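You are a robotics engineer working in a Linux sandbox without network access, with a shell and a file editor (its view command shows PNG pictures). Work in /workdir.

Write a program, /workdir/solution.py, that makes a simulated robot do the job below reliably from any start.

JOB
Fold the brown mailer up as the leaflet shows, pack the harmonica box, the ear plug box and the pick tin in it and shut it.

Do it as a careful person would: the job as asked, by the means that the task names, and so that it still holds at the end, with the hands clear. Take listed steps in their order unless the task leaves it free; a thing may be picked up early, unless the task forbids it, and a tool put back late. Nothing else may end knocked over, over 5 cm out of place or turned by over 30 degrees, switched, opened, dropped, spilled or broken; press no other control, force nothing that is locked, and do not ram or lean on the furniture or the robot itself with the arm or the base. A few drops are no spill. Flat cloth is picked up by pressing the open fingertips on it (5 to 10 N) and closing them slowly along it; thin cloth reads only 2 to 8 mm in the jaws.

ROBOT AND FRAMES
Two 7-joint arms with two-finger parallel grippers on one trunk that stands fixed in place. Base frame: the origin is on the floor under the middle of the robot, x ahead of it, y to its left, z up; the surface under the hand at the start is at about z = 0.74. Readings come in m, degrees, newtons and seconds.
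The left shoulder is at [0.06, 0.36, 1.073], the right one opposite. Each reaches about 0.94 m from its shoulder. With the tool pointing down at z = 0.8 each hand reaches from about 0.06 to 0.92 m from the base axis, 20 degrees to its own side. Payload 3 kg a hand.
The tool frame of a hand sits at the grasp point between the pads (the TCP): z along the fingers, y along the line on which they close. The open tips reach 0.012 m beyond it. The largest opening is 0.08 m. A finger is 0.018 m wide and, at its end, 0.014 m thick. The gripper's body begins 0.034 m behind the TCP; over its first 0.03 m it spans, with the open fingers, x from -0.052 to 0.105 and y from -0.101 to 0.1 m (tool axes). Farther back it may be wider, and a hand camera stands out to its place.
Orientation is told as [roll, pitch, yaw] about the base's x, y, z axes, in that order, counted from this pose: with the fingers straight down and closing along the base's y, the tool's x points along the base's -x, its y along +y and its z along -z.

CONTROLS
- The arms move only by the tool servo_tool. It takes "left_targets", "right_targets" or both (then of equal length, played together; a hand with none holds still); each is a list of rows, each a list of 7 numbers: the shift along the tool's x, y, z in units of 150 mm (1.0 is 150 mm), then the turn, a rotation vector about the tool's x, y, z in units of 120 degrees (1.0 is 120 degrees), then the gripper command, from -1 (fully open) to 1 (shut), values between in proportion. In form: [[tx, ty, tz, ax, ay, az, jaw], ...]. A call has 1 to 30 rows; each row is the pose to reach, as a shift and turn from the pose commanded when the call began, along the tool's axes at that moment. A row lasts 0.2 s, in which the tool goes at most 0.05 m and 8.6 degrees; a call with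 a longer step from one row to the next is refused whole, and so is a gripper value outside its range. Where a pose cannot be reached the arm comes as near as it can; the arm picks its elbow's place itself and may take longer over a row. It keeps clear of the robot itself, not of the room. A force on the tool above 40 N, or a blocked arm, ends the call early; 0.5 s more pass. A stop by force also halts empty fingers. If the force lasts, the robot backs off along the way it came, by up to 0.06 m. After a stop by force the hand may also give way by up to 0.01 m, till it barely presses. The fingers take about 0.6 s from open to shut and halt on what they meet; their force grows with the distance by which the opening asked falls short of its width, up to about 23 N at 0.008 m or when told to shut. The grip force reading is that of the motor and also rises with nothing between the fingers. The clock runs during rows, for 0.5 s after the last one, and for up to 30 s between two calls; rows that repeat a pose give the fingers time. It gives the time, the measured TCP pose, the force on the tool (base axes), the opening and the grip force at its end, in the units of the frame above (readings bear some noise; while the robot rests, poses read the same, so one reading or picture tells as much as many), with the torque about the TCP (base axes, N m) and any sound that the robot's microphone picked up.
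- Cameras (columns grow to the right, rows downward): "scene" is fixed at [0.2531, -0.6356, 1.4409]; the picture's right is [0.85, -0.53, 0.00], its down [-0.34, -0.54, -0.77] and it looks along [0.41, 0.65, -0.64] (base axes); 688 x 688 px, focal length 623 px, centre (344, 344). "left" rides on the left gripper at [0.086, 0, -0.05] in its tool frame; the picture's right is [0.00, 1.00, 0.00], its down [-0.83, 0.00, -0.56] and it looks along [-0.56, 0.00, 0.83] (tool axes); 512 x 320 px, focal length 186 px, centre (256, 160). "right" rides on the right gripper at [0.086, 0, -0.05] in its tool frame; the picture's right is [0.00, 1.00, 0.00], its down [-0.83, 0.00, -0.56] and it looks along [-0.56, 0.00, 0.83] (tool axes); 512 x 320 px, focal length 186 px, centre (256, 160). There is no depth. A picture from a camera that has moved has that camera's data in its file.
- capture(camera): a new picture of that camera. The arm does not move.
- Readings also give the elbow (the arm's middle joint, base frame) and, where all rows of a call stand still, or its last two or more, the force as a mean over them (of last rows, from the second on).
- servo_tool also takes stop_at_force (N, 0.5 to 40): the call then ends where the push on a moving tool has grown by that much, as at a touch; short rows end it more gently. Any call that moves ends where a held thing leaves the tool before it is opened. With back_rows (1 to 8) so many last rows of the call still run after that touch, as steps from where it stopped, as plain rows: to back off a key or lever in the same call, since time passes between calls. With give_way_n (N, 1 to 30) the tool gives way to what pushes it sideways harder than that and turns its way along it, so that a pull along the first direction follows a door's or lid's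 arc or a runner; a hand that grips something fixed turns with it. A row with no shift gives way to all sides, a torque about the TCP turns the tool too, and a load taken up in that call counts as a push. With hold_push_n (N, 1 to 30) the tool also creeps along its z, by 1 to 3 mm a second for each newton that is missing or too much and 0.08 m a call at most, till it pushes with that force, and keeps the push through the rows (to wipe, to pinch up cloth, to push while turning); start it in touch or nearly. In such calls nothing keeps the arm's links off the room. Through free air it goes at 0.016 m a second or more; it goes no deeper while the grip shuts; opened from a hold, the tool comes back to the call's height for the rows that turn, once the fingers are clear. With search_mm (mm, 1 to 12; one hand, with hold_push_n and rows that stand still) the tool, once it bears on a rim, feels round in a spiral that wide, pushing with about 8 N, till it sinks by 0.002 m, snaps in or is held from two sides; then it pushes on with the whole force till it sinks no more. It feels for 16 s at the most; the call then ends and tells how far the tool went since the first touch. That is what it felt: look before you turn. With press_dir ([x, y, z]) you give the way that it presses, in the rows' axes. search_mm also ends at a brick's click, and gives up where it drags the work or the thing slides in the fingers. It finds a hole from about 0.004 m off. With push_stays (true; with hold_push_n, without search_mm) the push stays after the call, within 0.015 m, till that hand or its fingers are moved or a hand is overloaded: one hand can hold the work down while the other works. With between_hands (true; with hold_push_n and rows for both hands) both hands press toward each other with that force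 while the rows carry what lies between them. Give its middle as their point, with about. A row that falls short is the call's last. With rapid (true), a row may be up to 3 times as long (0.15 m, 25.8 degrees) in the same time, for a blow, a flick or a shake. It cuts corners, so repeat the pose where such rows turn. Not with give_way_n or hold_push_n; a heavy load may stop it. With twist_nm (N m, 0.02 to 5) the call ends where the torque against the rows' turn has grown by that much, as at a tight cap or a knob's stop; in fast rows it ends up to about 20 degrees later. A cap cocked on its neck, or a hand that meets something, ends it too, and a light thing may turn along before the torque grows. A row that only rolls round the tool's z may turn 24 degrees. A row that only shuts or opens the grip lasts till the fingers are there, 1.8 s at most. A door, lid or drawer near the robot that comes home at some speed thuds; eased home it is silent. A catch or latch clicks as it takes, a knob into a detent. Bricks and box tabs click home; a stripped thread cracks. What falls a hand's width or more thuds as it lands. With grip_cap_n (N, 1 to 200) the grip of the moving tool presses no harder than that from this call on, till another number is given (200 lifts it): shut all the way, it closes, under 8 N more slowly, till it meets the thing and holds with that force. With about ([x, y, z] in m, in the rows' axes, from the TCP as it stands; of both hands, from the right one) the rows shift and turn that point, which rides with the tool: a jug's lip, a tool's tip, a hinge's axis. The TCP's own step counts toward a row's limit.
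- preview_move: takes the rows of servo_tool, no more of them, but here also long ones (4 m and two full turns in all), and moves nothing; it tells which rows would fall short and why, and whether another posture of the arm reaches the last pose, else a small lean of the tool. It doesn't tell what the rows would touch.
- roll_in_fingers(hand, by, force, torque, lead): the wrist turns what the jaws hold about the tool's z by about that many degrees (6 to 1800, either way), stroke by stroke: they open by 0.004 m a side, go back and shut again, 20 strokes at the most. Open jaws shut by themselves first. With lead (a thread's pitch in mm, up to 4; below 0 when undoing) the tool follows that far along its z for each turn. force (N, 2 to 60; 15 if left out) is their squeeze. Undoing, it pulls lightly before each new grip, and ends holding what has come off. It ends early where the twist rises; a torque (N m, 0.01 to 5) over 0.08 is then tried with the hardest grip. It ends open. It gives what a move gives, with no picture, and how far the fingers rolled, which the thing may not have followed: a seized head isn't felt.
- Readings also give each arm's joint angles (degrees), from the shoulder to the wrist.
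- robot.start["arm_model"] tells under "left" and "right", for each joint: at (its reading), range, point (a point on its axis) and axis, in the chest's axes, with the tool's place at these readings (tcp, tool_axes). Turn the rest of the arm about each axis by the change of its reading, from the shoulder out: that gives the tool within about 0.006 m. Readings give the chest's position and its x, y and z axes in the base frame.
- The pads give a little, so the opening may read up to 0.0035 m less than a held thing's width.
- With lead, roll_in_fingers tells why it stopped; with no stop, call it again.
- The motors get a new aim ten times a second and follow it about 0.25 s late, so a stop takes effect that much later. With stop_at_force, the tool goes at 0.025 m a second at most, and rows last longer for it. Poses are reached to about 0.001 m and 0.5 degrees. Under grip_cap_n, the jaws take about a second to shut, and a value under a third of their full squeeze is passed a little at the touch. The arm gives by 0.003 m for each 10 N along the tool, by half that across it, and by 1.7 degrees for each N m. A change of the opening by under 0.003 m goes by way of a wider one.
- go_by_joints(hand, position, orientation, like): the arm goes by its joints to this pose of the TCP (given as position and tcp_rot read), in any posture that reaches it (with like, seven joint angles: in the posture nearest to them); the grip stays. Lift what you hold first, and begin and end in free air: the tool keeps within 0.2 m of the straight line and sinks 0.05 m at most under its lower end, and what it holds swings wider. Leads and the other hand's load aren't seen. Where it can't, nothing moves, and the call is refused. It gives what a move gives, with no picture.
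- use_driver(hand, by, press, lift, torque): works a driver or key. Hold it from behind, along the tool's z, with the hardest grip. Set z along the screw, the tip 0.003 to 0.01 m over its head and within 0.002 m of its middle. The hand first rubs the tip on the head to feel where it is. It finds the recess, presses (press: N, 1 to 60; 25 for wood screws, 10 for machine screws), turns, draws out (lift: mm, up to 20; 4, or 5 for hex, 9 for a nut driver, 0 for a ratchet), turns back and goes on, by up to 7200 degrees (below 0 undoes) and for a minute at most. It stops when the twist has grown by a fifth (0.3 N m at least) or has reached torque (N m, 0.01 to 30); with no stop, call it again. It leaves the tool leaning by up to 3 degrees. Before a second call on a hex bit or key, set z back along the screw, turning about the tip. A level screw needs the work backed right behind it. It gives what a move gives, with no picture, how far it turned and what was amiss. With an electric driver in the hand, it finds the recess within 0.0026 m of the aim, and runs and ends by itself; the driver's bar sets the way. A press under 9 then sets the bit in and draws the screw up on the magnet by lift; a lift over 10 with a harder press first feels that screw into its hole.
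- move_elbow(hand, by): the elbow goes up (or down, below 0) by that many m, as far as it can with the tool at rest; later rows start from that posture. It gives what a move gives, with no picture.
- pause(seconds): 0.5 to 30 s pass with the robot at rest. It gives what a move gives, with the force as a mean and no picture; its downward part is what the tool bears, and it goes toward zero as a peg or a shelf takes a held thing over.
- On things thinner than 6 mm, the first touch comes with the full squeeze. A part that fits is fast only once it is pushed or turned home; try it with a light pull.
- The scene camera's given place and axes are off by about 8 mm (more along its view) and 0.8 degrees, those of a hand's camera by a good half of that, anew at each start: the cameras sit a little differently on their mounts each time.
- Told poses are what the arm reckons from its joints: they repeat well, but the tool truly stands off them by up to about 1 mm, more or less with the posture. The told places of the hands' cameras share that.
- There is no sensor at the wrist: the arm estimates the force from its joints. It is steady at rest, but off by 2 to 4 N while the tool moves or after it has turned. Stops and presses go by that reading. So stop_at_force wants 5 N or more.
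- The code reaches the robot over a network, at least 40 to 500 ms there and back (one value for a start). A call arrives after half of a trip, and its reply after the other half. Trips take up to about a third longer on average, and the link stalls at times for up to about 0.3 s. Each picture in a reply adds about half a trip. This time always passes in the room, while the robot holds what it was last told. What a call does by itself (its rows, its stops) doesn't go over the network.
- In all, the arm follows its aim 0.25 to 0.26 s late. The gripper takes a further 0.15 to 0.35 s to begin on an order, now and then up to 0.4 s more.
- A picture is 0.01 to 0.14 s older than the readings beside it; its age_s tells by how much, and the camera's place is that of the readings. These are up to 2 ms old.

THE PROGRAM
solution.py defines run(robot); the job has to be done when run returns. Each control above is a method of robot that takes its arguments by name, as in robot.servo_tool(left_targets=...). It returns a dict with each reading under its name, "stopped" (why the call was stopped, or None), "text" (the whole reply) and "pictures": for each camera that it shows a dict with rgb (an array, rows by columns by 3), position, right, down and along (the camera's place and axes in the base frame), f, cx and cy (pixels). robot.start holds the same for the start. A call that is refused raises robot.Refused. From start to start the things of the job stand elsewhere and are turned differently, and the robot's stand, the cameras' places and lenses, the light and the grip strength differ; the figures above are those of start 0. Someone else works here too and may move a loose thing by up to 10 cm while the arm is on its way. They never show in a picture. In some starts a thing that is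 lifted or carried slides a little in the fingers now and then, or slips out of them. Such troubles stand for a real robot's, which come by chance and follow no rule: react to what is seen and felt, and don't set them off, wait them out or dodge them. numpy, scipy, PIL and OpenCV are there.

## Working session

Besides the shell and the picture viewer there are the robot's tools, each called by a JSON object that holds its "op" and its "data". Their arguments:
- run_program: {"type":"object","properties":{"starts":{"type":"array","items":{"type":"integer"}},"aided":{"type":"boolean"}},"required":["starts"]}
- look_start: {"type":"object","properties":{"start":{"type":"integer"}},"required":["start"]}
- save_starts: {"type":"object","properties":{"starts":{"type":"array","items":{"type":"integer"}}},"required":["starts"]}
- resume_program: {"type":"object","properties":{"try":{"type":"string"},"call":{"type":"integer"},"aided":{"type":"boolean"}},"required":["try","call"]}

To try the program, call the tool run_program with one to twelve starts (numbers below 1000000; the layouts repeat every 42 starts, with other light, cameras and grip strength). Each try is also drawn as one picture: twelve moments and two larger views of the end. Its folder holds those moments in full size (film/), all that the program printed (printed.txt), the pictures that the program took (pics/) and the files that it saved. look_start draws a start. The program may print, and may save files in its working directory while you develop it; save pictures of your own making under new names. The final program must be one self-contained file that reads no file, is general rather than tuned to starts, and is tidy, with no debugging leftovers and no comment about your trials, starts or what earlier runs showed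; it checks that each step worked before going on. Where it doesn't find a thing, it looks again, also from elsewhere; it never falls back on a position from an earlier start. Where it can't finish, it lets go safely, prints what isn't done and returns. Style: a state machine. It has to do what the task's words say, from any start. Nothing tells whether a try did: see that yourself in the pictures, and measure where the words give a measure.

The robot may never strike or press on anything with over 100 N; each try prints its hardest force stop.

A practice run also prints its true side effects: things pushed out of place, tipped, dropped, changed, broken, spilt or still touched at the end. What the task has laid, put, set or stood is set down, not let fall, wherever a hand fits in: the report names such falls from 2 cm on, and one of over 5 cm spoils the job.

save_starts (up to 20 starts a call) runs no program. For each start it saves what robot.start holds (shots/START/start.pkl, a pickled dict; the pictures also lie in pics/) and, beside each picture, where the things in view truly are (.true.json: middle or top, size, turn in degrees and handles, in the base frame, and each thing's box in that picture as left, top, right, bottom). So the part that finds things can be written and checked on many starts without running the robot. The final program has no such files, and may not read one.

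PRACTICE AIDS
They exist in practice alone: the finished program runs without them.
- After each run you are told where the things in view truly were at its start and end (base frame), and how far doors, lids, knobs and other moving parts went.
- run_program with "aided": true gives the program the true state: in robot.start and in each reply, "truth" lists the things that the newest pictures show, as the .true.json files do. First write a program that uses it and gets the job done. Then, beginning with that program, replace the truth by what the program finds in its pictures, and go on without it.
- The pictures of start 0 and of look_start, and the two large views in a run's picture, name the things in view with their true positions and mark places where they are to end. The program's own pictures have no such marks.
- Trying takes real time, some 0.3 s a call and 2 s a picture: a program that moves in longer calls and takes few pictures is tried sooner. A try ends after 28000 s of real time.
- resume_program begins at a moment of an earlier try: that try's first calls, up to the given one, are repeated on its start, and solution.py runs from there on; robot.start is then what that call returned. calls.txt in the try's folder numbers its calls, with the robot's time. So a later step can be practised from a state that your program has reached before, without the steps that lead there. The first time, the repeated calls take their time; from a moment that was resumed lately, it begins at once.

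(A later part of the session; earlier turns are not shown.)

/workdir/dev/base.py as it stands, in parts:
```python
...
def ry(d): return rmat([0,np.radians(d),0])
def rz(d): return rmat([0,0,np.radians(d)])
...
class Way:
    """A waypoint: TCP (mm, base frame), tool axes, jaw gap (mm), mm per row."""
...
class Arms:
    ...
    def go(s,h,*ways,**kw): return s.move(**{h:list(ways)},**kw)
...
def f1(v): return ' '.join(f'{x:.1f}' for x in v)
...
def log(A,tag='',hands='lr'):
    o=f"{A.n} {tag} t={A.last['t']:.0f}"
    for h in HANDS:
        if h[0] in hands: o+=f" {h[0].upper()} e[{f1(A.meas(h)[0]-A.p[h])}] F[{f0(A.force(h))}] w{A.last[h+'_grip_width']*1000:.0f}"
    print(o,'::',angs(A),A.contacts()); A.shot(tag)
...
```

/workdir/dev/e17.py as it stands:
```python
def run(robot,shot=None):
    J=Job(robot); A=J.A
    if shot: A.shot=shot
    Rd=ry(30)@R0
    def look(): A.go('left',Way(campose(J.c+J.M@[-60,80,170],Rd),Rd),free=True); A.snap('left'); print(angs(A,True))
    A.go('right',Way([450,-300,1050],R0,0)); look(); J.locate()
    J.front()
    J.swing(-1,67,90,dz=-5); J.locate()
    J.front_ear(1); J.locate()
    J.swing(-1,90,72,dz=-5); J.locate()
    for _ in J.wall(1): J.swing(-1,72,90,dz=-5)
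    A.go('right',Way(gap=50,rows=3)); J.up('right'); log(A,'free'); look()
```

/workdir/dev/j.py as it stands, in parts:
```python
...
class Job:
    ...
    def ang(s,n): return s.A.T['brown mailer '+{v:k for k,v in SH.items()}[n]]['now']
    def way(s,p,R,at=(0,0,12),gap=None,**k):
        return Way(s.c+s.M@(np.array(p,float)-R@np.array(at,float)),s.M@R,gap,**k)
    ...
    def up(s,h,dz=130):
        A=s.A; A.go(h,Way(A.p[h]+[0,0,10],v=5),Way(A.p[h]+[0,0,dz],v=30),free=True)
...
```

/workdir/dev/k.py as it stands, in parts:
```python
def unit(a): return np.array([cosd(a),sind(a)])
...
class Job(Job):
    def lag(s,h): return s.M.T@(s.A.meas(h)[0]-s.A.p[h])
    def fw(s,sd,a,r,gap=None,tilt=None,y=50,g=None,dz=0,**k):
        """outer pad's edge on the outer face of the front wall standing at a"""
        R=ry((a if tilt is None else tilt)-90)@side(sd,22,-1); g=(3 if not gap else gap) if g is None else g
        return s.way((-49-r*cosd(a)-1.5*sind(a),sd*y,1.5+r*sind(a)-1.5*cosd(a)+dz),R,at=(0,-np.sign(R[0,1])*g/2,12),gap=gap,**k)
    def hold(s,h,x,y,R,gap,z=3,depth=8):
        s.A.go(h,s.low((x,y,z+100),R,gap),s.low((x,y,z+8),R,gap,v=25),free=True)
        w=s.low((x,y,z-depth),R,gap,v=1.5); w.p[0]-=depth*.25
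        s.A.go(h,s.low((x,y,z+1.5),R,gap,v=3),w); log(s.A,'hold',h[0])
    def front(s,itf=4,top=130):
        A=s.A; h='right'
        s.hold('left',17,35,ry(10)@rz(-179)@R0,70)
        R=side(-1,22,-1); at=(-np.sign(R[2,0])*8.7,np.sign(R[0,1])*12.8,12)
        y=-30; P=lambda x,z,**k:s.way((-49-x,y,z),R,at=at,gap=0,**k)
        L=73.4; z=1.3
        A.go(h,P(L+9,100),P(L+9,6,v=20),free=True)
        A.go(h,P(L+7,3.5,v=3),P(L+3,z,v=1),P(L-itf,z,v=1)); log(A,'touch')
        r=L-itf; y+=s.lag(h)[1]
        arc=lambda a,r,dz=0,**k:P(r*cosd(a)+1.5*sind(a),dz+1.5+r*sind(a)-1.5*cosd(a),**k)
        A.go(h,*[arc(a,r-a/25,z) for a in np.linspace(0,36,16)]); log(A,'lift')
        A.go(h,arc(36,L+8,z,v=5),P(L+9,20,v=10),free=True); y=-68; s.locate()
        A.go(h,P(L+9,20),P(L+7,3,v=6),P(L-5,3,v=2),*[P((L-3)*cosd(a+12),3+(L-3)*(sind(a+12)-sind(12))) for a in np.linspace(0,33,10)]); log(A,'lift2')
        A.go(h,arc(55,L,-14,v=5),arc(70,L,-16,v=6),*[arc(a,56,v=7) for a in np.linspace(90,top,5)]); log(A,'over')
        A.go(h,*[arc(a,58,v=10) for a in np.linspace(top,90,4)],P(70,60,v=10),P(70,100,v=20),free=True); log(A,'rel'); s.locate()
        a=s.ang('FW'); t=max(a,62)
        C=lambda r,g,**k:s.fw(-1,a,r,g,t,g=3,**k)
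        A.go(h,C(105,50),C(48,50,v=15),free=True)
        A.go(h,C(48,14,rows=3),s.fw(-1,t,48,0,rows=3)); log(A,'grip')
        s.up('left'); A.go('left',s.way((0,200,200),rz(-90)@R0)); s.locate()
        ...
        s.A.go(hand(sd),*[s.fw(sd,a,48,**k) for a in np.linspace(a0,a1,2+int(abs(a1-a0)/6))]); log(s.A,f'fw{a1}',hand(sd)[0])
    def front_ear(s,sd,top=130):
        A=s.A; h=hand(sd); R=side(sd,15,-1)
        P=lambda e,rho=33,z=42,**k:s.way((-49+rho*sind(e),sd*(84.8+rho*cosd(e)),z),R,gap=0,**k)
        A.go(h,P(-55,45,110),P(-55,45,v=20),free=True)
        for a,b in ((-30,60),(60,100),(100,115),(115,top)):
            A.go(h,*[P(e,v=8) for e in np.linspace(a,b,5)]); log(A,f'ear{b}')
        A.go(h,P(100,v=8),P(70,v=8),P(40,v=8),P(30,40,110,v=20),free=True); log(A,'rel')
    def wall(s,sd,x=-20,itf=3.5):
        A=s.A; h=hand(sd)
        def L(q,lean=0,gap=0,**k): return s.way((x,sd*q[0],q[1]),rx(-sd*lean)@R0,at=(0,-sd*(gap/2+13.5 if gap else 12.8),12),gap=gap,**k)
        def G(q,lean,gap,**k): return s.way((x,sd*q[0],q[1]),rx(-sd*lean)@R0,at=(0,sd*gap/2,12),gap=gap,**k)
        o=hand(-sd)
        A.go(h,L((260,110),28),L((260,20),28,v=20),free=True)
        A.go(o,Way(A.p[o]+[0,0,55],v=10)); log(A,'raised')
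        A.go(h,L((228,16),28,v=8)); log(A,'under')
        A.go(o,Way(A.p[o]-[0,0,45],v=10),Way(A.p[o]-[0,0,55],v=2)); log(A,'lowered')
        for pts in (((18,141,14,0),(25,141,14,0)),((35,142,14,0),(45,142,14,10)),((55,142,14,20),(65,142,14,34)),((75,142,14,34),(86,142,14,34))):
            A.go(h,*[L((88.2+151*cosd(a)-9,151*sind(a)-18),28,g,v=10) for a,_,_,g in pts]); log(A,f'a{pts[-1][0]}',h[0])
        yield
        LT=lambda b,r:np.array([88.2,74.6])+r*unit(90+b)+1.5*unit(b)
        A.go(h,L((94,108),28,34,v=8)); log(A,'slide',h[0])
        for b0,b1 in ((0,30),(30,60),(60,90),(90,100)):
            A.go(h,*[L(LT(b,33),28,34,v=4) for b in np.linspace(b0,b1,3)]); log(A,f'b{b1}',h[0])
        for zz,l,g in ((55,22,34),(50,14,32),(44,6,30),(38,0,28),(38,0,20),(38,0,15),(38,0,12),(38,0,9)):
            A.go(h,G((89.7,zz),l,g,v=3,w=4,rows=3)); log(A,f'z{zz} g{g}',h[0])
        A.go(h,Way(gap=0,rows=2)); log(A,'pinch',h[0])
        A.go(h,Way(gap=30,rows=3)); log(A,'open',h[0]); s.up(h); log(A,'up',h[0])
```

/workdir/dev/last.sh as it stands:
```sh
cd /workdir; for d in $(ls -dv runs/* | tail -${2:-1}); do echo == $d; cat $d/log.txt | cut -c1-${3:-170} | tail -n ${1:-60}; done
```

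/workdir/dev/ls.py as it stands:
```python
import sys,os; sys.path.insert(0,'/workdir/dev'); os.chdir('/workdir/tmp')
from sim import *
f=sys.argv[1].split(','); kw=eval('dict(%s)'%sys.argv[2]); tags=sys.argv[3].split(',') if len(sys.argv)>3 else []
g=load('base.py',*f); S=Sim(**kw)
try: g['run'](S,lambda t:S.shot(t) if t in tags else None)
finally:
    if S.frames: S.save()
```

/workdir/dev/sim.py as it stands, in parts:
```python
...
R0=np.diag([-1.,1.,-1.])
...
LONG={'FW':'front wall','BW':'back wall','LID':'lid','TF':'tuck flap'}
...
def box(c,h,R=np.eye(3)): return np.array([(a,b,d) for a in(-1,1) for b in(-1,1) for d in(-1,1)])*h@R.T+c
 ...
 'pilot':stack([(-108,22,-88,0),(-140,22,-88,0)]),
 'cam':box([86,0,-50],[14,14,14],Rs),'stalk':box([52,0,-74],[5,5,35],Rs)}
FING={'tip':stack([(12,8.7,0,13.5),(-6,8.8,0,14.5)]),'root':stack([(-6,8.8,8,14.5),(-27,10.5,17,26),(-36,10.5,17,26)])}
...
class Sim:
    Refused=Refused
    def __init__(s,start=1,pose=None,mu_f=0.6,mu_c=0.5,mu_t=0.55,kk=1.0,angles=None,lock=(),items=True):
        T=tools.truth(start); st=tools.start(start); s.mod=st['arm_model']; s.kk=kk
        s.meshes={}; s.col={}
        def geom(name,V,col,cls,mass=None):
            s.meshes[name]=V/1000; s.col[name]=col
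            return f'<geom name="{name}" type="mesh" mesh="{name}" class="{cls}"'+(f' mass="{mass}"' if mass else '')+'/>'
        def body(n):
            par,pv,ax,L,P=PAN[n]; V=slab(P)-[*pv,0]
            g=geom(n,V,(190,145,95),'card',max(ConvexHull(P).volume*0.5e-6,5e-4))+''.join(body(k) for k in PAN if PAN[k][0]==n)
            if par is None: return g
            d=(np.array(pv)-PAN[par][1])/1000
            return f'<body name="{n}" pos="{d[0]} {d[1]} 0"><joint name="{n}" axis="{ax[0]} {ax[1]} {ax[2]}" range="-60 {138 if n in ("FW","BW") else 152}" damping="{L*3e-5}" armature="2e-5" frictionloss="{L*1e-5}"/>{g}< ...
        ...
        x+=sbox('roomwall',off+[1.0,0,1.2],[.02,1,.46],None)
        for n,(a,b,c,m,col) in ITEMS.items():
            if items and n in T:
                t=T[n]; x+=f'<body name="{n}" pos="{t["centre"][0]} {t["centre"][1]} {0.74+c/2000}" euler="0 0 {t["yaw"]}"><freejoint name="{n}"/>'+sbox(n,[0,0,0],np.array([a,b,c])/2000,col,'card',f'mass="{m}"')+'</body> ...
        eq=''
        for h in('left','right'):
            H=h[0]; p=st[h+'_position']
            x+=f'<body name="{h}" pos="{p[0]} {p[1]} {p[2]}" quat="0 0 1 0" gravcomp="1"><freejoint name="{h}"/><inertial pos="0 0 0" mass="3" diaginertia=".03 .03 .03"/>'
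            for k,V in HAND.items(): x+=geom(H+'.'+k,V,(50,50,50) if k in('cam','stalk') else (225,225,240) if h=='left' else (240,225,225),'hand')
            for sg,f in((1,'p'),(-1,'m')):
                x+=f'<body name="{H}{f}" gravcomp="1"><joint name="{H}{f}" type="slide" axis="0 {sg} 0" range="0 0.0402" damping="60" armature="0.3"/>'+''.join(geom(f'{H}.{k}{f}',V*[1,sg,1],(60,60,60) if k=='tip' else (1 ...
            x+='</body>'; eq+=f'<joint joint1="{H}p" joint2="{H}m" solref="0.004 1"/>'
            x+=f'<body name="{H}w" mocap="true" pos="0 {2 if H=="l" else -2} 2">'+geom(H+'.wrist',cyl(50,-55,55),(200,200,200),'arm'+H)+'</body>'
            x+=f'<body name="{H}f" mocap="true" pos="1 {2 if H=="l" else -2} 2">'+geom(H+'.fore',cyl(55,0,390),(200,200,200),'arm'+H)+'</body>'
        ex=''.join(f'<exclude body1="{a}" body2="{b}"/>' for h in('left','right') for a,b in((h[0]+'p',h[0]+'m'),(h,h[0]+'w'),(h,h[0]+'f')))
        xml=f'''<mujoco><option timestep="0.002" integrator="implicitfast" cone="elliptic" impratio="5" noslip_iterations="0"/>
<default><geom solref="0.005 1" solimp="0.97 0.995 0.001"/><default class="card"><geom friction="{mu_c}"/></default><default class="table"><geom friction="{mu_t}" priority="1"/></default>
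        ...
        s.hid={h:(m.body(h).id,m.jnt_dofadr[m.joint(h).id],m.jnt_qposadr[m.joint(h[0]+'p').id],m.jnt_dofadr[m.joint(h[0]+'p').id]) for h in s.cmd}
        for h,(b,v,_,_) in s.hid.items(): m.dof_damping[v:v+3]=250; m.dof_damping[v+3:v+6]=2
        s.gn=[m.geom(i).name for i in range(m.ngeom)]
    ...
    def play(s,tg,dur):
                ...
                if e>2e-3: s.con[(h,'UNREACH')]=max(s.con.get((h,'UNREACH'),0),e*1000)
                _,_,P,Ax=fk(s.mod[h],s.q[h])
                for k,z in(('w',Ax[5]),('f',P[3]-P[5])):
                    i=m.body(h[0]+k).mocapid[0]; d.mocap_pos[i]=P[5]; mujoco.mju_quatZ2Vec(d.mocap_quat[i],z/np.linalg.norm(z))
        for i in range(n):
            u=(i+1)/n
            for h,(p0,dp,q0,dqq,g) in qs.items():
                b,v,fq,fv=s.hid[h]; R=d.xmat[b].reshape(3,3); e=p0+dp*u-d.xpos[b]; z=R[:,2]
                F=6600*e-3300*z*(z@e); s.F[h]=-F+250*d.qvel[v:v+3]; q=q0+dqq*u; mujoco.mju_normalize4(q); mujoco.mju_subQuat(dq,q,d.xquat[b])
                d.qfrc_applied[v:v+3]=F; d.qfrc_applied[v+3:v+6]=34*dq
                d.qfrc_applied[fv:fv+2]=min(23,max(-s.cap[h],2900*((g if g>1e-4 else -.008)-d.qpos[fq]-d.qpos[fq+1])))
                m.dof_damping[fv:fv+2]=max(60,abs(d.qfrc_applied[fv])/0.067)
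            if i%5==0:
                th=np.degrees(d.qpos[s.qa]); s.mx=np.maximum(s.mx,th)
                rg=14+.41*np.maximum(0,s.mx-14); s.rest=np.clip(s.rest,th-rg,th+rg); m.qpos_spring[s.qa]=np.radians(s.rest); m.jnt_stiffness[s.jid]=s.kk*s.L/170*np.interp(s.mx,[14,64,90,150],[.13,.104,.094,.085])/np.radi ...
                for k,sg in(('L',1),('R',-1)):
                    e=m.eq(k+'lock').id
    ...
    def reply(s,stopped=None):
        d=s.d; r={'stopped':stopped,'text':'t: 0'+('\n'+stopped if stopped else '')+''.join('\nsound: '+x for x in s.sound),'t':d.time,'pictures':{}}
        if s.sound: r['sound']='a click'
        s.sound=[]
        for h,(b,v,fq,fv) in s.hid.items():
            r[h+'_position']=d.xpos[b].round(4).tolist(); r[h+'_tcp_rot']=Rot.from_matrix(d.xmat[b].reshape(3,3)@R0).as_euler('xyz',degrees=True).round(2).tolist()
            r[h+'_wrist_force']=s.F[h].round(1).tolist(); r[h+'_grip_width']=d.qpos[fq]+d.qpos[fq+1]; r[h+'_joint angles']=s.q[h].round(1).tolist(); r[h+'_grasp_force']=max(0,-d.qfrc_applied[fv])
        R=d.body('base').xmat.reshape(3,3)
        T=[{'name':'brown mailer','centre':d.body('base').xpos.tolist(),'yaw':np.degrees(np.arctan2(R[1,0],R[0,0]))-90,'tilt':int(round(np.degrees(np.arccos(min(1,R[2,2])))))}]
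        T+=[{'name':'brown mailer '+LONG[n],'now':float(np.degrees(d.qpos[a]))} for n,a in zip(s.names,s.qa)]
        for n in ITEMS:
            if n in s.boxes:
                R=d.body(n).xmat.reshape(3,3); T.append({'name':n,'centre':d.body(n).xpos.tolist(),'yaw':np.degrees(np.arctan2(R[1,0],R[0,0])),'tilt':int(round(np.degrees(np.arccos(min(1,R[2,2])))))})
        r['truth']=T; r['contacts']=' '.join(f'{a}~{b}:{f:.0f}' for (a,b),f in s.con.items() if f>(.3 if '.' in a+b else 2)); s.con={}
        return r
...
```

View /workdir/v/a.png

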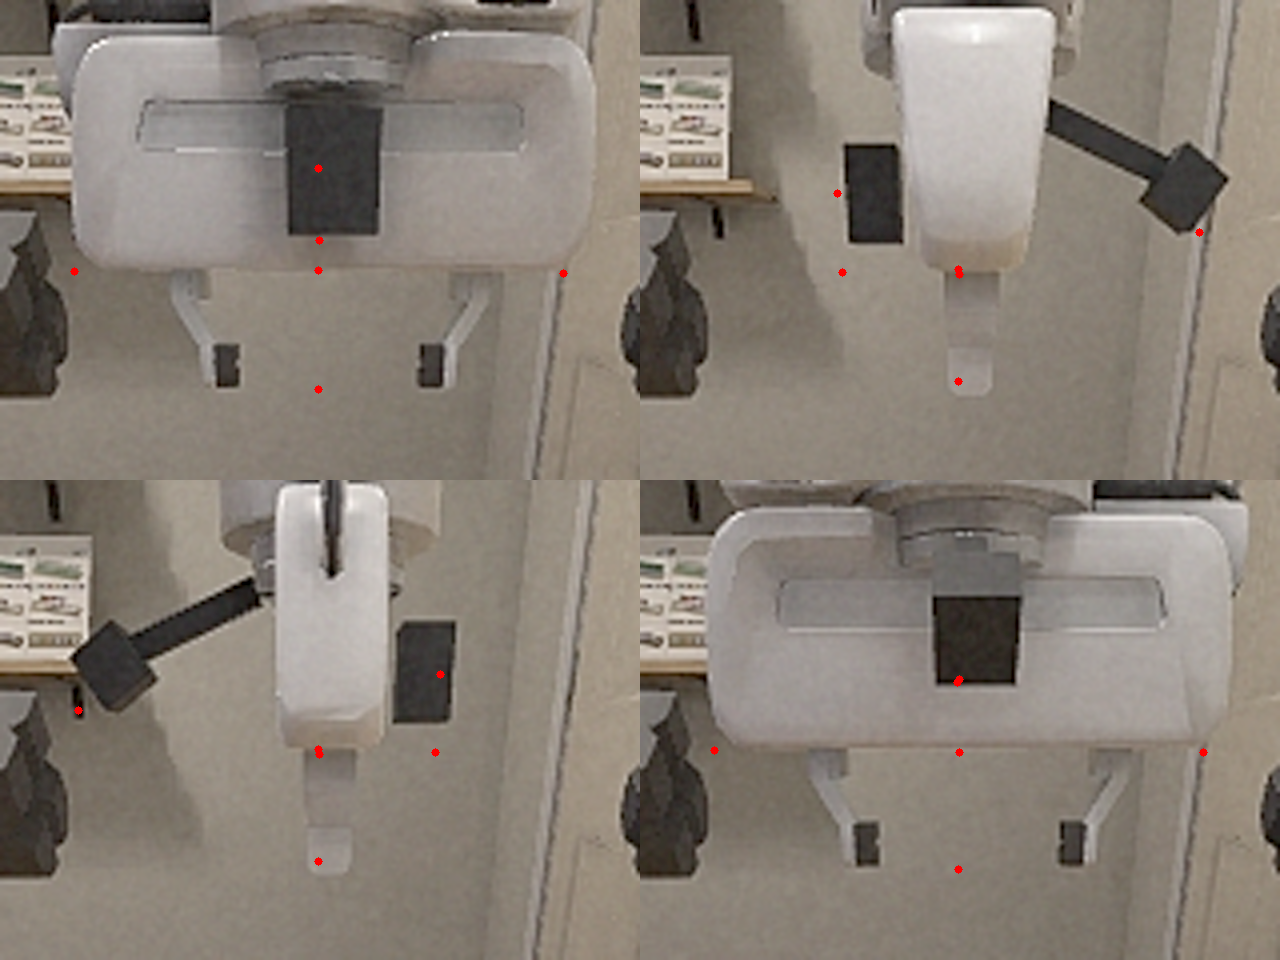

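```bash
cd /workdir
python3 - <<'E'
s=open('dev/sim.py').read()
s=s.replace("'cam':box([86,0,-50]","'blk':box([-40,0,-65],[12,16,21]),'cam':box([86,0,-50]").replace("if k in('cam','stalk')","if k in('cam','stalk','blk')")
s=s.replace("F=6600*e-3300*z*(z@e)","F=e*[2000,1500,2700]").replace("m.dof_damping[v:v+3]=250","m.dof_damping[v:v+3]=130").replace("-F+250*d.qvel","-F+130*d.qvel")
s=s.replace('noslip_iterations="0"','noslip_iterations="{noslip}"').replace("lock=(),items=True)","lock=(),items=True,noslip=3)")
s=s.replace("T+=[{'name':'brown mailer '+LONG[n],'now':float(np.degrees(d.qpos[a]))}","T+=[{'name':'brown mailer '+LONG[n],'now':float(np.degrees(d.qpos[a])),'pivot':d.body(n).xpos.tolist()}")
open('dev/sim.py','w').write(s)
s=open('dev/k.py').read()
s=s.replace("s.hold('left',17,35,ry(10)@rz(-179)@R0,70)","s.hold('left',16,35,ry(20)@rz(-179)@R0,70)")
open('dev/k.py','w').write(s)
E
time python3 dev/ls.py j.py,k.py,e17.py "start=7" | cut -c1-230
```

```text
FW=-0 BW=0 LID=-0 TF=0 LFE=0 LBE=0 RFE=0 RBE=0 LO=0 LT=-0 LI=-0 RO=0 RT=-0 RI=0 LW=0 RW=0 | 610 136 741 y-1 t0
5 hold t=11 L e[1.3 0.1 7.6] F[2 0 20] w70 ::  | 610 136 741 y-1 t0 base~l.tipp:13 base~l.tipm:8
7 touch t=18 L e[0.7 0.1 7.6] F[1 0 20] w70 R e[-4.7 -0.3 0.0] F[-9 -0 0] w-3 ::  | 609 136 741 y-1 t0 base~l.tipp:13 base~l.tipm:8 FW~r.tipm:10
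8 lift t=21 L e[1.2 0.1 7.6] F[2 0 20] w70 R e[-4.6 -0.1 1.6] F[-9 -0 4] w-3 :: FW=35 | 610 136 741 y-1 t0 base~l.tipp:13 base~l.tipm:8 FW~r.tipm:10
10 lift2 t=27 L e[0.8 0.1 7.6] F[2 0 20] w70 R e[-3.8 -0.1 1.8] F[-8 -0 5] w-2 :: FW=44 | 609 136 741 y-1 t0 base~l.tipp:13 base~l.tipm:8 FW~r.tipm:10
11 over t=31 L e[1.5 0.4 7.5] F[3 0 20] w70 R e[-4.7 -2.3 5.6] F[-9 -3 15] w-2 :: FW=122 | 609 136 741 y-0 t0 base~l.tipp:29 base~l.tipm:10 FW~r.tipm:8 FW~r.rootm:4 l.body~r.body:23
12 rel t=35 L e[0.4 0.6 7.6] F[1 1 20] w70 R e[-0.0 -0.0 0.0] F[0 0 0] w-2 :: FW=66 | 609 136 741 y-1 t0 base~l.tipp:29 base~l.tipm:16 FW~r.tipm:2 l.body~r.body:33
14 grip t=38 L e[0.2 0.4 7.6] F[0 0 20] w70 R e[-0.1 -0.0 -0.1] F[-0 -0 -0] w3 :: FW=66 | 609 136 741 y-1 t0 base~l.tipp:13 base~l.tipm:8 FW~r.tipp:26 FW~r.tipm:26
17 fw90 t=44 R e[0.0 0.2 4.9] F[-0 0 13] w3 :: FW=90 | 609 136 741 y-1 t0 base~l.tipp:13 base~l.tipm:7 FW~r.tipp:27 FW~r.tipm:27
19 ear60 t=48 L e[-0.2 0.6 -0.1] F[-0 1 -0] w-2 R e[0.1 0.6 4.7] F[0 1 13] w2 :: FW=90 LFE=80 | 610 136 741 y-1 t0 FW~r.tipp:26 FW~r.tipm:26 LFE~l.rootp:3 LFE~l.tipp:3
20 ear100 t=49 L e[0.1 1.1 0.0] F[0 2 -0] w-2 R e[0.0 0.6 4.6] F[-0 1 12] w3 :: FW=90 LFE=127 | 609 136 741 y-1 t0 FW~r.tipp:26 FW~r.tipm:26 LFE~l.tipp:1 LFE~l.tipm:2
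21 ear115 t=51 L e[0.5 0.9 0.2] F[1 1 1] w-2 R e[-0.4 0.6 4.6] F[-1 1 12] w3 :: FW=90 LFE=144 | 609 136 741 y-0 t0 FW~r.tipp:25 FW~r.tipm:24 LFE~l.tipm:1 LFE~l.rootm:2
22 ear130 t=52 L e[1.3 1.5 0.5] F[2 2 1] w-2 R e[-0.7 0.6 4.6] F[-2 1 12] w3 :: FW=90 LFE=154 | 608 136 741 y-0 t0 FW~r.tipp:27 FW~r.tipm:24 LFE~l.rootm:4
23 rel t=55 L e[0.0 0.0 0.0] F[0 0 0] w-2 R e[-0.2 0.7 4.6] F[-0 1 12] w3 :: FW=90 LFE=84 | 609 136 741 y-0 t0 FW~r.tipp:27 FW~r.tipm:25 LFE~l.rootm:3 LFE~l.tipm:1
24 fw72 t=56 R e[-0.3 0.4 4.5] F[-1 1 12] w2 :: FW=72 LFE=84 | 609 136 741 y-1 t0 FW~r.tipp:24 FW~r.tipm:26
26 raised t=61 L e[-0.0 0.0 0.0] F[0 0 -0] w-2 R e[0.0 0.1 -0.1] F[0 0 -0] w2 :: FW=61 LID=2 LFE=84 | 608 136 783 y-0 t11 FW~r.tipp:30 FW~r.tipm:30
27 under t=63 L e[0.3 1.2 -0.1] F[0 2 -0] w-2 R e[-0.3 -1.2 -0.1] F[-1 -2 -0] w3 :: FW=62 LID=2 LFE=84 | 608 134 782 y-1 t10 FW~r.tipp:30 FW~r.tipm:30 LI~l.rootm:3
28 lowered t=65 L e[0.1 1.2 0.0] F[0 2 0] w-2 R e[-0.5 -1.2 3.6] F[-1 -2 10] w3 :: FW=72 LFE=84 LO=6 LT=5 LI=5 | 609 135 741 y-1 t0 FW~r.tipp:34 FW~r.tipm:34 LI~l.rootm:4 LI~l.tipm:2
29 a25 t=66 L e[0.0 1.1 -0.0] F[0 2 0] w-2 :: FW=72 LFE=84 LO=13 LT=10 LI=11 | 609 135 741 y-1 t0 FW~r.tipp:25 FW~r.tipm:26 LI~l.tipm:2
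30 a45 t=68 L e[0.1 0.8 0.2] F[0 1 1] w10 :: FW=72 LFE=84 LO=36 LT=9 LI=9 | 608 135 741 y-1 t0 FW~r.tipp:25 FW~r.tipm:26 LI~l.tipm:1 LI~l.rootm:2
31 a65 t=69 L e[-0.0 0.4 -0.0] F[-0 0 -0] w34 :: FW=72 LFE=84 LO=61 LT=5 LI=5 | 608 135 741 y-0 t0 FW~r.tipp:24 FW~r.tipm:26 LI~l.rootm:15 LI~l.tipm:12
32 a86 t=70 L e[0.1 0.2 0.1] F[0 0 0] w34 :: FW=72 LFE=88 LO=85 LT=5 LI=5 | 608 135 741 y-0 t0 FW~r.tipp:24 FW~r.tipm:26 LI~l.tipm:1
33 fw90 t=72 R e[-0.6 -1.0 3.0] F[-1 -2 8] w3 :: FW=90 LFE=89 LO=85 LT=5 LI=5 | 608 135 741 y-1 t0 FW~r.tipp:24 FW~r.tipm:24 LI~l.tipm:1
34 slide t=73 L e[0.0 0.4 0.0] F[0 0 0] w34 :: FW=90 LFE=89 LO=85 LT=3 LI=3 | 609 135 741 y-1 t0 FW~r.tipp:24 FW~r.tipm:23 LI~l.tipm:1
35 b30 t=75 L e[0.0 1.4 0.5] F[0 2 1] w34 :: FW=90 LFE=90 LO=90 LT=15 LI=12 | 609 135 741 y-1 t0 FW~r.tipp:24 FW~r.tipm:23 LFE~LO:3 LI~l.tipm:3
36 b60 t=76 L e[0.1 0.4 0.7] F[0 1 2] w34 :: FW=90 LFE=90 LO=90 LT=49 LI=11 | 609 135 741 y-1 t0 FW~r.tipp:24 FW~r.tipm:24 LFE~LO:3 LI~l.tipm:3
37 b90 t=78 L e[0.1 0.4 1.0] F[0 0 3] w34 :: FW=90 LFE=90 LO=90 LT=99 LI=7 | 609 136 741 y-1 t0 FW~r.tipp:25 FW~r.tipm:24 LI~l.tipm:4
38 b100 t=79 L e[0.0 -0.1 1.5] F[0 -0 4] w34 :: FW=90 LFE=90 LO=90 LT=109 LI=12 | 609 136 741 y-1 t0 FW~r.tipp:24 FW~r.tipm:23 LFE~LO:3 LI~l.tipm:4 LFE~LT:7
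39 z55 g34 t=80 L e[0.1 0.2 0.5] F[0 0 2] w34 :: FW=90 LFE=90 LO=90 LT=99 LI=7 | 609 136 741 y-1 t0 FW~r.tipp:24 FW~r.tipm:24 LFE~LO:3 LFE~LT:6 LI~l.tipm:4
40 z50 g32 t=81 L e[0.1 -0.1 1.1] F[0 -0 3] w32 :: FW=90 LFE=90 LO=90 LT=109 LI=14 | 609 136 741 y-1 t0 FW~r.tipp:24 FW~r.tipm:24 LFE~LO:3 LI~l.tipm:3 LO~l.tipp:2 LFE~LT:7
41 z44 g30 t=82 L e[-0.0 -0.5 0.7] F[0 -1 2] w30 :: FW=90 LFE=90 LO=90 LT=108 LI=32 | 609 136 741 y-1 t0 FW~r.tipp:24 FW~r.tipm:24 LFE~LO:3 LFE~LT:8 LI~l.tipm:3 LO~l.tipp:5
42 z38 g28 t=83 L e[-0.0 1.9 1.3] F[-0 3 3] w28 :: FW=90 LFE=90 LO=90 LT=107 LI=46 | 609 136 741 y-1 t0 FW~r.tipp:24 FW~r.tipm:24 LFE~LO:2 LFE~LT:6 LI~l.tipm:2 LO~l.tipp:5 l.body~r.blk:11
43 z38 g20 t=84 L e[0.0 -0.7 0.5] F[0 -1 2] w20 :: FW=90 LFE=90 LO=90 LT=107 LI=55 | 609 136 741 y-1 t0 FW~r.tipp:24 FW~r.tipm:24 LFE~LO:3 LFE~LT:4 LI~l.tipm:2 l.body~r.blk:6 LO~l.tipp:10
44 z38 g15 t=85 L e[0.1 -0.7 0.6] F[0 -1 2] w16 :: FW=90 LFE=89 LO=90 LT=104 LI=65 | 609 136 741 y-1 t0 FW~r.tipp:24 FW~r.tipm:24 LFE~LO:2 LFE~LT:4 LO~l.tipp:8 LI~l.tipm:8 LI~base:4
45 z38 g12 t=85 L e[0.1 -0.6 0.8] F[0 -1 2] w14 :: FW=90 LFE=89 LO=89 LT=98 LI=75 | 609 136 741 y-1 t0 LI~base:6 FW~r.tipp:24 FW~r.tipm:24 LO~l.tipp:10 LI~l.tipm:10
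NOTE 46 ['sound: click']
46 z38 g9 t=86 L e[0.1 -0.4 0.8] F[0 -0 2] w10 :: FW=90 LFE=89 LO=90 LT=95 LI=85 | 609 136 741 y-1 t0 LI~base:8 FW~r.tipp:24 FW~r.tipm:24 LO~l.tipp:10 LI~l.tipm:11
47 pinch t=87 L e[0.1 0.1 0.8] F[0 0 2] w9 :: FW=90 LFE=89 LO=89 LT=94 LI=87 | 609 136 741 y-1 t0 LI~base:3 FW~r.tipp:24 FW~r.tipm:24 LFE~LI:8 LO~l.tipp:25 LI~l.tipm:25
48 open t=88 L e[-0.0 0.0 0.0] F[-0 -0 -0] w30 :: FW=90 LFE=89 LO=90 LT=94 LI=85 | 609 136 741 y-1 t0 FW~r.tipp:24 FW~r.tipm:23 LFE~LI:4 LO~l.tipp:24 LI~l.tipm:22
49 up t=90 L e[-0.0 0.0 -0.0] F[0 0 0] w30 :: FW=90 LFE=89 LO=90 LT=94 LI=85 | 609 136 741 y-1 t0 FW~r.tipp:24 FW~r.tipm:23
51 free t=92 L e[-0.0 0.0 -0.0] F[-0 -0 0] w30 R e[-0.0 0.0 -0.0] F[0 0 0] w50 :: FW=90 LFE=89 LO=90 LT=94 LI=85 | 609 136 741 y-1 t0 FW~r.tipp:23 FW~r.tipm:23
FW=90 BW=-0 LID=-0 TF=0 LFE=89 LBE=0 RFE=-0 RBE=0 LO=90 LT=94 LI=85 RO=-0 RT=-0 RI=0 LW=0 RW=-0 | 609 136 741 y-1 t0
real	0m25.415s
user	0m23.760s
sys	0m0.154s
```

```bash
cd /workdir; sed -i "s/s.hold('left',16,35,ry(20)@rz(-179)@R0,70)/s.hold('left',16,48,ry(20)@rz(-179)@R0,50)/; s/y=-68; s.locate/y=-80; s.locate/; s/tilt=None,y=50/tilt=None,y=64/; s/x=-20,itf=3.5/x=-15,itf=3.5/; s/y=-30; P=/y=-15; P=/; s/def front_ear(s,sd,top=130)/def front_ear(s,sd,top=124)/" dev/k.py; cat dev/base.py dev/j.py dev/k.py dev/e17.py > solution.py
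```

```text
(no output)
```

{"op": "run_program", "data": {"starts": [7], "aided": true}}

```text
start 7: the program ran to its end; ended at 128 s after 56 calls; force stops 3, the hardest at 40 N; side effects: mailer left inner is still touched; picture: runs/040_start7/film.png
truly, at the start (base frame, m): brown mailer middle [0.61, 0.136, 0.741], turned -91.0 degrees; harmonica box middle [0.559, -0.185, 0.751], turned -11.0 degrees; brown mailer inside top [0.614, 0.136, 0.743], turned -91.0 degrees; ear plug box middle [0.47, -0.102, 0.749], turned 80.0 degrees; pick tin middle [0.672, -0.17, 0.748], turned -82.0 degrees; brown mailer left front ear middle [0.527, 0.243, 0.741], turned to -0.0 degrees (shut 90.0, open 0.0); folded blue baby shirt middle [0.595, -0.345, 0.77], turned -89.0 degrees; brown mailer left outer wall middle [0.612, 0.261, 0.741], turned to -0.0 degrees (shut 90.0, open 0.0); brown mailer front wall middle [0.525, 0.137, 0.741], turned to -0.0 degrees (shut 90.0, open 0.0); brown mailer left wall top middle [0.612, 0.301, 0.741], turned to 0.0 degrees (shut 90.0, open 0.0); folded grey baby shirt middle [0.603, -0.342, 0.75], turned -91.0 degrees; mailer leaflet middle [0.825, -0.285, 0.873], turned -89.0 degrees; brown mailer left inner wall middle [0.612, 0.34, 0.741], turned to 0.0 degrees (shut 90.0, open 0.0); brown mailer left back ear middle [0.695, 0.242, 0.741], turned to 0.0 degrees (shut 90.0, open 0.0); brown mailer back wall middle [0.696, 0.135, 0.741], turned to -0.0 degrees (shut 90.0, open 0.0); brown mailer right inner wall middle [0.609, -0.068, 0.741], turned to 0.0 degrees (shut 90.0, open 0.0)
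truly, at the end (base frame, m): brown mailer middle [0.625, 0.134, 0.741], turned -88.0 degrees; harmonica box middle [0.559, -0.185, 0.751], turned -11.0 degrees; brown mailer inside top [0.629, 0.134, 0.743], turned -88.0 degrees; ear plug box middle [0.47, -0.102, 0.749], turned 80.0 degrees; pick tin middle [0.672, -0.17, 0.748], turned -82.0 degrees; brown mailer left inner wall middle [0.622, 0.241, 0.807], turned to 51.3 degrees (shut 90.0, open 0.0); brown mailer left front ear middle [0.578, 0.221, 0.782], turned to 79.0 degrees (shut 90.0, open 0.0); brown mailer left wall top middle [0.621, 0.276, 0.793], turned to 68.5 degrees (shut 90.0, open 0.0); brown mailer left outer wall middle [0.622, 0.25, 0.766], turned to 40.9 degrees (shut 90.0, open 0.0); brown mailer front wall middle [0.561, 0.132, 0.774], turned to 64.6 degrees (shut 90.0, open 0.0); brown mailer left back ear middle [0.706, 0.242, 0.742], turned to 1.2 degrees (shut 90.0, open 0.0); brown mailer back wall middle [0.711, 0.136, 0.742], turned to 0.0 degrees (shut 90.0, open 0.0); brown mailer right front ear middle [0.564, 0.025, 0.773], turned to -0.0 degrees (shut 90.0, open 0.0); brown mailer left lid wing middle [0.791, 0.242, 0.742], turned to 1.0 degrees (shut 90.0, open 0.0); brown mailer right outer wall middle [0.629, 0.009, 0.742], turned to 0.0 degrees (shut 90.0, open 0.0); brown mailer right wall top middle [0.63, -0.031, 0.742], turned to 0.2 degrees (shut 90.0, open 0.0)
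truly, parts that move: brown mailer left front ear turns from 90 (shut) to 0 (open) degrees: -0 at the start, -0 to 160.3 on the way, 79 at the end; brown mailer left outer wall turns from 90 (shut) to 0 (open) degrees: -0 at the start, -0 to 90.4 on the way, 40.9 at the end; brown mailer front wall turns from 90 (shut) to 0 (open) degrees: -0 at the start, -0 to 128.3 on the way, 64.6 at the end; brown mailer left wall top turns from 90 (shut) to 0 (open) degrees: 0 at the start, 0 to 99.8 on the way, 68.5 at the end; brown mailer left inner wall turns from 90 (shut) to 0 (open) degrees: 0 at the start, 0 to 79 on the way, 51.3 at the end; brown mailer left back ear turns from 90 (shut) to 0 (open) degrees: 0 at the start, 0 to 1.2 on the way, 1.2 at the end; brown mailer back wall turns from 90 (shut) to 0 (open) degrees: -0 at the start, -0.1 to 0.4 on the way, 0 at the end; brown mailer right inner wall turns from 90 (shut) to 0 (open) degrees: 0 at the start, 0 to 0 on the way, -0 at the end
```

```bash
cd /workdir; dev/last.sh 60 1 190
```

```text
== runs/040_start7
FW=-0 BW=-0 LID=-0 LFE=-0 LBE=0 RFE=-0 LO=-0 LT=0 LI=0 RO=-0 LW=0 | 610 136 741 y-1 t0
5 hold t=12 L e[2.5 0.3 7.3] F[-5 -3 23] w50 ::  | 610 136 741 y-1 t0 
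7 touch t=20 L e[3.0 0.2 7.7] F[-2 -4 23] w50 R e[-3.0 -0.2 0.5] F[-5 -3 1] w0 ::  | 611 136 741 y0 t0 
8 lift t=23 L e[3.8 -0.0 7.6] F[0 -4 21] w50 R e[-3.3 -0.4 -0.8] F[-5 -2 2] w0 :: FW=33 | 612 135 741 y0 t0 
10 lift2 t=30 L e[4.3 0.1 7.6] F[1 -4 21] w50 R e[-3.1 -0.7 0.2] F[-7 -6 4] w0 :: FW=42 | 613 135 741 y0 t0 
11 over t=34 L e[4.5 0.2 7.7] F[1 -4 22] w50 R e[-0.2 0.6 1.3] F[0 -1 3] w0 :: FW=128 | 613 135 741 y0 t0 
12 rel t=38 L e[4.4 0.2 7.7] F[1 -5 21] w50 R e[0.1 -0.0 -0.1] F[3 -2 -1] w0 :: FW=65 | 613 135 741 y0 t0 
14 grip t=43 L e[4.4 0.2 7.7] F[-0 -5 21] w50 R e[-0.2 -0.1 0.1] F[1 -1 1] w3 :: FW=65 | 613 135 741 y0 t0 
17 fw90 t=50 R e[1.2 1.3 5.0] F[0 0 8] w3 :: FW=90 | 616 136 742 y0 t0 
19 ear60 t=54 L e[-1.2 -0.3 -0.1] F[-2 -3 4] w0 R e[2.6 0.7 4.8] F[2 -1 9] w3 :: FW=89 LFE=72 | 622 132 742 y-4 t0 
20 ear100 t=56 L e[0.4 1.1 0.8] F[-1 0 3] w0 R e[2.6 -1.1 4.8] F[3 -6 9] w3 :: FW=89 LFE=127 | 619 133 741 y-2 t0 
21 ear115 t=58 L e[0.5 0.4 0.3] F[1 -1 5] w0 R e[2.2 -1.1 4.8] F[2 -6 8] w3 :: FW=89 LFE=148 | 618 134 742 y-1 t0 
22 ear124 t=59 L e[0.5 0.4 0.1] F[1 -2 5] w0 R e[2.2 -1.0 4.8] F[2 -6 8] w3 :: FW=89 LFE=160 | 617 134 741 y0 t0 
23 rel t=62 L e[-0.4 -0.2 -0.4] F[-3 -6 2] w0 R e[2.2 -0.6 4.7] F[2 -4 7] w3 :: FW=89 LFE=84 | 617 135 741 y0 t0 
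24 fw72 t=64 R e[1.0 0.1 4.6] F[-0 -3 10] w3 :: FW=71 LFE=84 | 619 135 742 y0 t0 
26 raised t=70 L e[0.1 -0.4 -0.5] F[-2 -1 2] w0 R e[0.6 -0.6 -0.0] F[1 -2 0] w3 :: FW=63 LFE=84 | 617 134 784 y0 t9 
27 under t=71 L e[0.4 3.7 0.1] F[-2 5 3] w0 R e[-0.2 -2.5 -0.2] F[1 -7 0] w3 :: FW=63 LFE=84 | 617 131 782 y0 t9 
28 lowered t=74 L e[-0.0 0.2 -0.5] F[-3 0 4] w0 R e[-0.0 -0.5 4.8] F[-1 -5 11] w3 :: FW=72 LFE=84 LO=8 LT=8 LI=7 | 618 134 742 y0 t0 
29 a25 t=75 L e[-0.1 0.8 -0.2] F[-2 1 3] w0 :: FW=72 LFE=84 LO=14 LT=12 LI=12 | 619 134 742 y0 t0 
30 a45 t=77 L e[-0.2 1.1 0.1] F[-2 1 5] w10 :: FW=71 LFE=84 LO=33 LT=14 LI=11 | 619 134 742 y0 t0 
31 a65 t=79 L e[-0.4 0.5 -0.2] F[-4 0 4] w34 :: FW=71 LFE=84 LO=58 LT=10 LI=7 | 619 134 742 y0 t0 
32 a86 t=80 L e[-0.1 0.2 0.1] F[-0 -1 3] w34 :: FW=71 LFE=87 LO=84 LT=9 LI=6 | 619 134 742 y-1 t0 
33 fw90 t=82 R e[1.0 1.0 4.6] F[0 -1 9] w3 :: FW=90 LFE=89 LO=85 LT=8 LI=5 | 621 136 741 y0 t0 
34 slide t=84 L e[0.1 0.8 0.0] F[1 -2 5] w34 :: FW=90 LFE=89 LO=85 LT=7 LI=4 | 621 136 742 y0 t0 
35 b30 t=86 L e[-0.2 1.0 0.2] F[-0 2 5] w33 :: FW=90 LFE=90 LO=90 LT=19 LI=12 | 621 136 742 y0 t0 
36 b60 t=88 L e[0.1 0.5 0.8] F[-0 4 4] w33 :: FW=90 LFE=90 LO=90 LT=48 LI=12 | 621 136 742 y0 t0 
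37 b90 t=90 L e[0.5 0.2 1.2] F[-2 0 6] w34 :: FW=90 LFE=90 LO=90 LT=96 LI=9 | 622 136 741 y0 t0 
38 b100 t=91 L e[0.6 -1.1 2.3] F[-2 -1 7] w34 :: FW=90 LFE=90 LO=90 LT=100 LI=17 | 622 136 741 y0 t0 
39 z55 g34 t=92 L e[0.1 0.4 0.3] F[-4 2 4] w34 :: FW=90 LFE=90 LO=90 LT=97 LI=10 | 622 136 742 y0 t0 
40 z50 g32 t=95 L e[0.3 -0.1 -0.1] F[-2 -1 6] w32 :: FW=90 LFE=89 LO=89 LT=98 LI=30 | 622 134 741 y0 t0 
41 z44 g30 t=96 L e[0.1 0.2 -0.0] F[-0 -2 7] w30 :: FW=90 LFE=90 LO=90 LT=100 LI=44 | 622 135 741 y0 t0 
42 z38 g28 t=98 L e[-0.1 -0.0 -0.9] F[-1 -2 5] w28 :: FW=90 LFE=90 LO=90 LT=99 LI=54 | 622 135 741 y0 t0 
43 z38 g20 t=100 L e[-0.7 -0.0 -0.8] F[0 -4 3] w22 :: FW=90 LFE=90 LO=90 LT=99 LI=62 | 621 135 742 y0 t0 
44 z38 g15 t=101 L e[-0.1 -0.8 0.0] F[-0 -4 4] w19 :: FW=90 LFE=89 LO=89 LT=92 LI=72 | 622 136 742 y0 t0 
45 z38 g12 t=102 L e[-0.5 -1.3 0.0] F[-0 -6 4] w18 :: FW=90 LFE=89 LO=89 LT=88 LI=77 | 622 136 742 y0 t0 
46 z38 g9 t=104 L e[-0.2 -2.5 0.0] F[-1 -7 4] w18 :: FW=90 LFE=89 LO=89 LT=88 LI=78 | 622 136 741 y0 t0 
47 pinch t=104 L e[-0.1 -2.3 0.1] F[-1 -7 4] w18 :: FW=90 LFE=89 LO=89 LT=87 LI=79 | 622 136 741 y0 t0 
48 open t=107 L e[-0.0 -2.7 1.8] F[-1 -3 3] w30 :: FW=90 LFE=89 LO=89 LT=85 LI=74 | 622 136 742 y0 t0 
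49 up t=109 L e[-0.3 0.8 0.2] F[-1 -1 3] w30 :: FW=90 LFE=86 LO=50 LT=58 LI=44 | 621 137 742 y0 t0 
51 free t=113 L e[0.2 0.6 -0.3] F[-1 -1 2] w30 R e[-0.4 -0.1 -0.7] F[4 -2 -1] w50 :: FW=65 LFE=84 LO=50 LT=58 LI=44 | 625 136 742 y1 t0 
NOTE 52 ['stopped in row 4 (left hand):  40 N ']
NOTE 53 ['stopped in row 18 (left hand):  40 N ']
NOTE 54 ['stopped in row 18 (left hand):  40 N ']
RESYNC left 0.6 1.3 2.9 -3 1 13
FW=65 BW=0 LFE=79 LBE=1 RFE=-0 LO=41 LT=68 LI=51 RO=0 RT=0 LW=1 | 625 134 741 y2 t0
```

```bash
cd /workdir; cat > dev/e21.py <<'E'
def run(robot,shot=None):
    J=Job(robot); A=J.A; s=J; h='left'; sd=1; x=-15
    def G(y,z,g,**k): return s.way((x,sd*y,z),R0,at=(0,sd*max(g,9)/2,12),gap=g,**k)
    def tab():
        a,b,c=s.ang('LO'),s.ang('LT'),s.ang('LI'); return f1(np.array([88.2,1.5])+73.1*unit(a)+6.8*unit(a+b)+74.2*unit(a+b+c))
    for z,g in ((41,15),(44,12),(47,9),(50,6),(53,0),(50,0),(47,0),(44,0),(41,0),(38,0)):
        A.go(h,G(89.7,z,g,rows=4)); log(A,f'z{z} g{g} tab {tab()}',h[0])
    A.go(h,Way(gap=30,rows=3)); log(A,'open',h[0]); s.up(h); log(A,'up',h[0])
    A.go('right',Way(gap=50,rows=3)); J.up('right'); log(A,'free')
E
cat dev/base.py dev/j.py dev/k.py dev/e21.py > solution.py
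```

```text
(no output)
```

{"op": "resume_program", "data": {"try": "040_start7", "call": 43, "aided": true}}

```text
start 7: the program ran to its end; ended at 123 s after 14 calls; force stops 0; side effects: none; picture: runs/041_start7/film.png
truly, at the start (base frame, m): brown mailer middle [0.61, 0.136, 0.741], turned -91.0 degrees; harmonica box middle [0.559, -0.185, 0.751], turned -11.0 degrees; brown mailer inside top [0.614, 0.136, 0.743], turned -91.0 degrees; ear plug box middle [0.47, -0.102, 0.749], turned 80.0 degrees; pick tin middle [0.672, -0.17, 0.748], turned -82.0 degrees; brown mailer left front ear middle [0.527, 0.243, 0.741], turned to -0.0 degrees (shut 90.0, open 0.0); folded blue baby shirt middle [0.595, -0.345, 0.77], turned -89.0 degrees; brown mailer left outer wall middle [0.612, 0.261, 0.741], turned to -0.0 degrees (shut 90.0, open 0.0); brown mailer front wall middle [0.525, 0.137, 0.741], turned to -0.0 degrees (shut 90.0, open 0.0); brown mailer left wall top middle [0.612, 0.301, 0.741], turned to 0.0 degrees (shut 90.0, open 0.0); folded grey baby shirt middle [0.603, -0.342, 0.75], turned -91.0 degrees; mailer leaflet middle [0.825, -0.285, 0.873], turned -89.0 degrees; brown mailer left inner wall middle [0.612, 0.34, 0.741], turned to 0.0 degrees (shut 90.0, open 0.0); brown mailer left back ear middle [0.695, 0.242, 0.741], turned to 0.0 degrees (shut 90.0, open 0.0); brown mailer back wall middle [0.696, 0.135, 0.741], turned to -0.0 degrees (shut 90.0, open 0.0); brown mailer right inner wall middle [0.609, -0.068, 0.741], turned to 0.0 degrees (shut 90.0, open 0.0)
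truly, at the end (base frame, m): brown mailer middle [0.623, 0.136, 0.742], turned -90.0 degrees; harmonica box middle [0.559, -0.185, 0.751], turned -11.0 degrees; brown mailer inside top [0.627, 0.136, 0.743], turned -90.0 degrees; ear plug box middle [0.47, -0.102, 0.749], turned 80.0 degrees; pick tin middle [0.672, -0.17, 0.748], turned -82.0 degrees; brown mailer left wall top middle [0.623, 0.221, 0.816], turned to 69.5 degrees (shut 90.0, open 0.0); brown mailer left inner wall middle [0.623, 0.217, 0.781], turned to 109.3 degrees (shut 90.0, open 0.0); brown mailer left outer wall middle [0.623, 0.224, 0.778], turned to 89.9 degrees (shut 90.0, open 0.0); brown mailer left front ear middle [0.595, 0.221, 0.777], turned to 89.5 degrees (shut 90.0, open 0.0); brown mailer right front ear middle [0.572, 0.029, 0.777], turned to 0.0 degrees (shut 90.0, open 0.0); brown mailer front wall middle [0.573, 0.136, 0.778], turned to 88.8 degrees (shut 90.0, open 0.0); brown mailer right outer wall middle [0.622, 0.011, 0.742], turned to 0.6 degrees (shut 90.0, open 0.0); brown mailer left back ear middle [0.707, 0.242, 0.742], turned to 0.4 degrees (shut 90.0, open 0.0); brown mailer right wall top middle [0.622, -0.029, 0.742], turned to 0.2 degrees (shut 90.0, open 0.0); brown mailer back wall middle [0.708, 0.135, 0.741], turned to 0.1 degrees (shut 90.0, open 0.0); brown mailer right back ear middle [0.706, 0.029, 0.742], turned to 1.4 degrees (shut 90.0, open 0.0)
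truly, parts that move: brown mailer left front ear turns from 90 (shut) to 0 (open) degrees: -0 at the start, -0 to 160.3 on the way, 89.5 at the end; brown mailer left outer wall turns from 90 (shut) to 0 (open) degrees: -0 at the start, -0 to 90.4 on the way, 89.9 at the end; brown mailer front wall turns from 90 (shut) to 0 (open) degrees: -0 at the start, -0 to 128.3 on the way, 88.8 at the end; brown mailer left wall top turns from 90 (shut) to 0 (open) degrees: 0 at the start, 0 to 99.8 on the way, 69.5 at the end; brown mailer left inner wall turns from 90 (shut) to 0 (open) degrees: 0 at the start, 0 to 113.2 on the way, 109.3 at the end; brown mailer left back ear turns from 90 (shut) to 0 (open) degrees: 0 at the start, 0 to 0.5 on the way, 0.4 at the end; brown mailer back wall turns from 90 (shut) to 0 (open) degrees: -0 at the start, -0.1 to 0.4 on the way, 0.1 at the end; brown mailer right inner wall turns from 90 (shut) to 0 (open) degrees: 0 at the start, 0 to 0 on the way, -0 at the end
```

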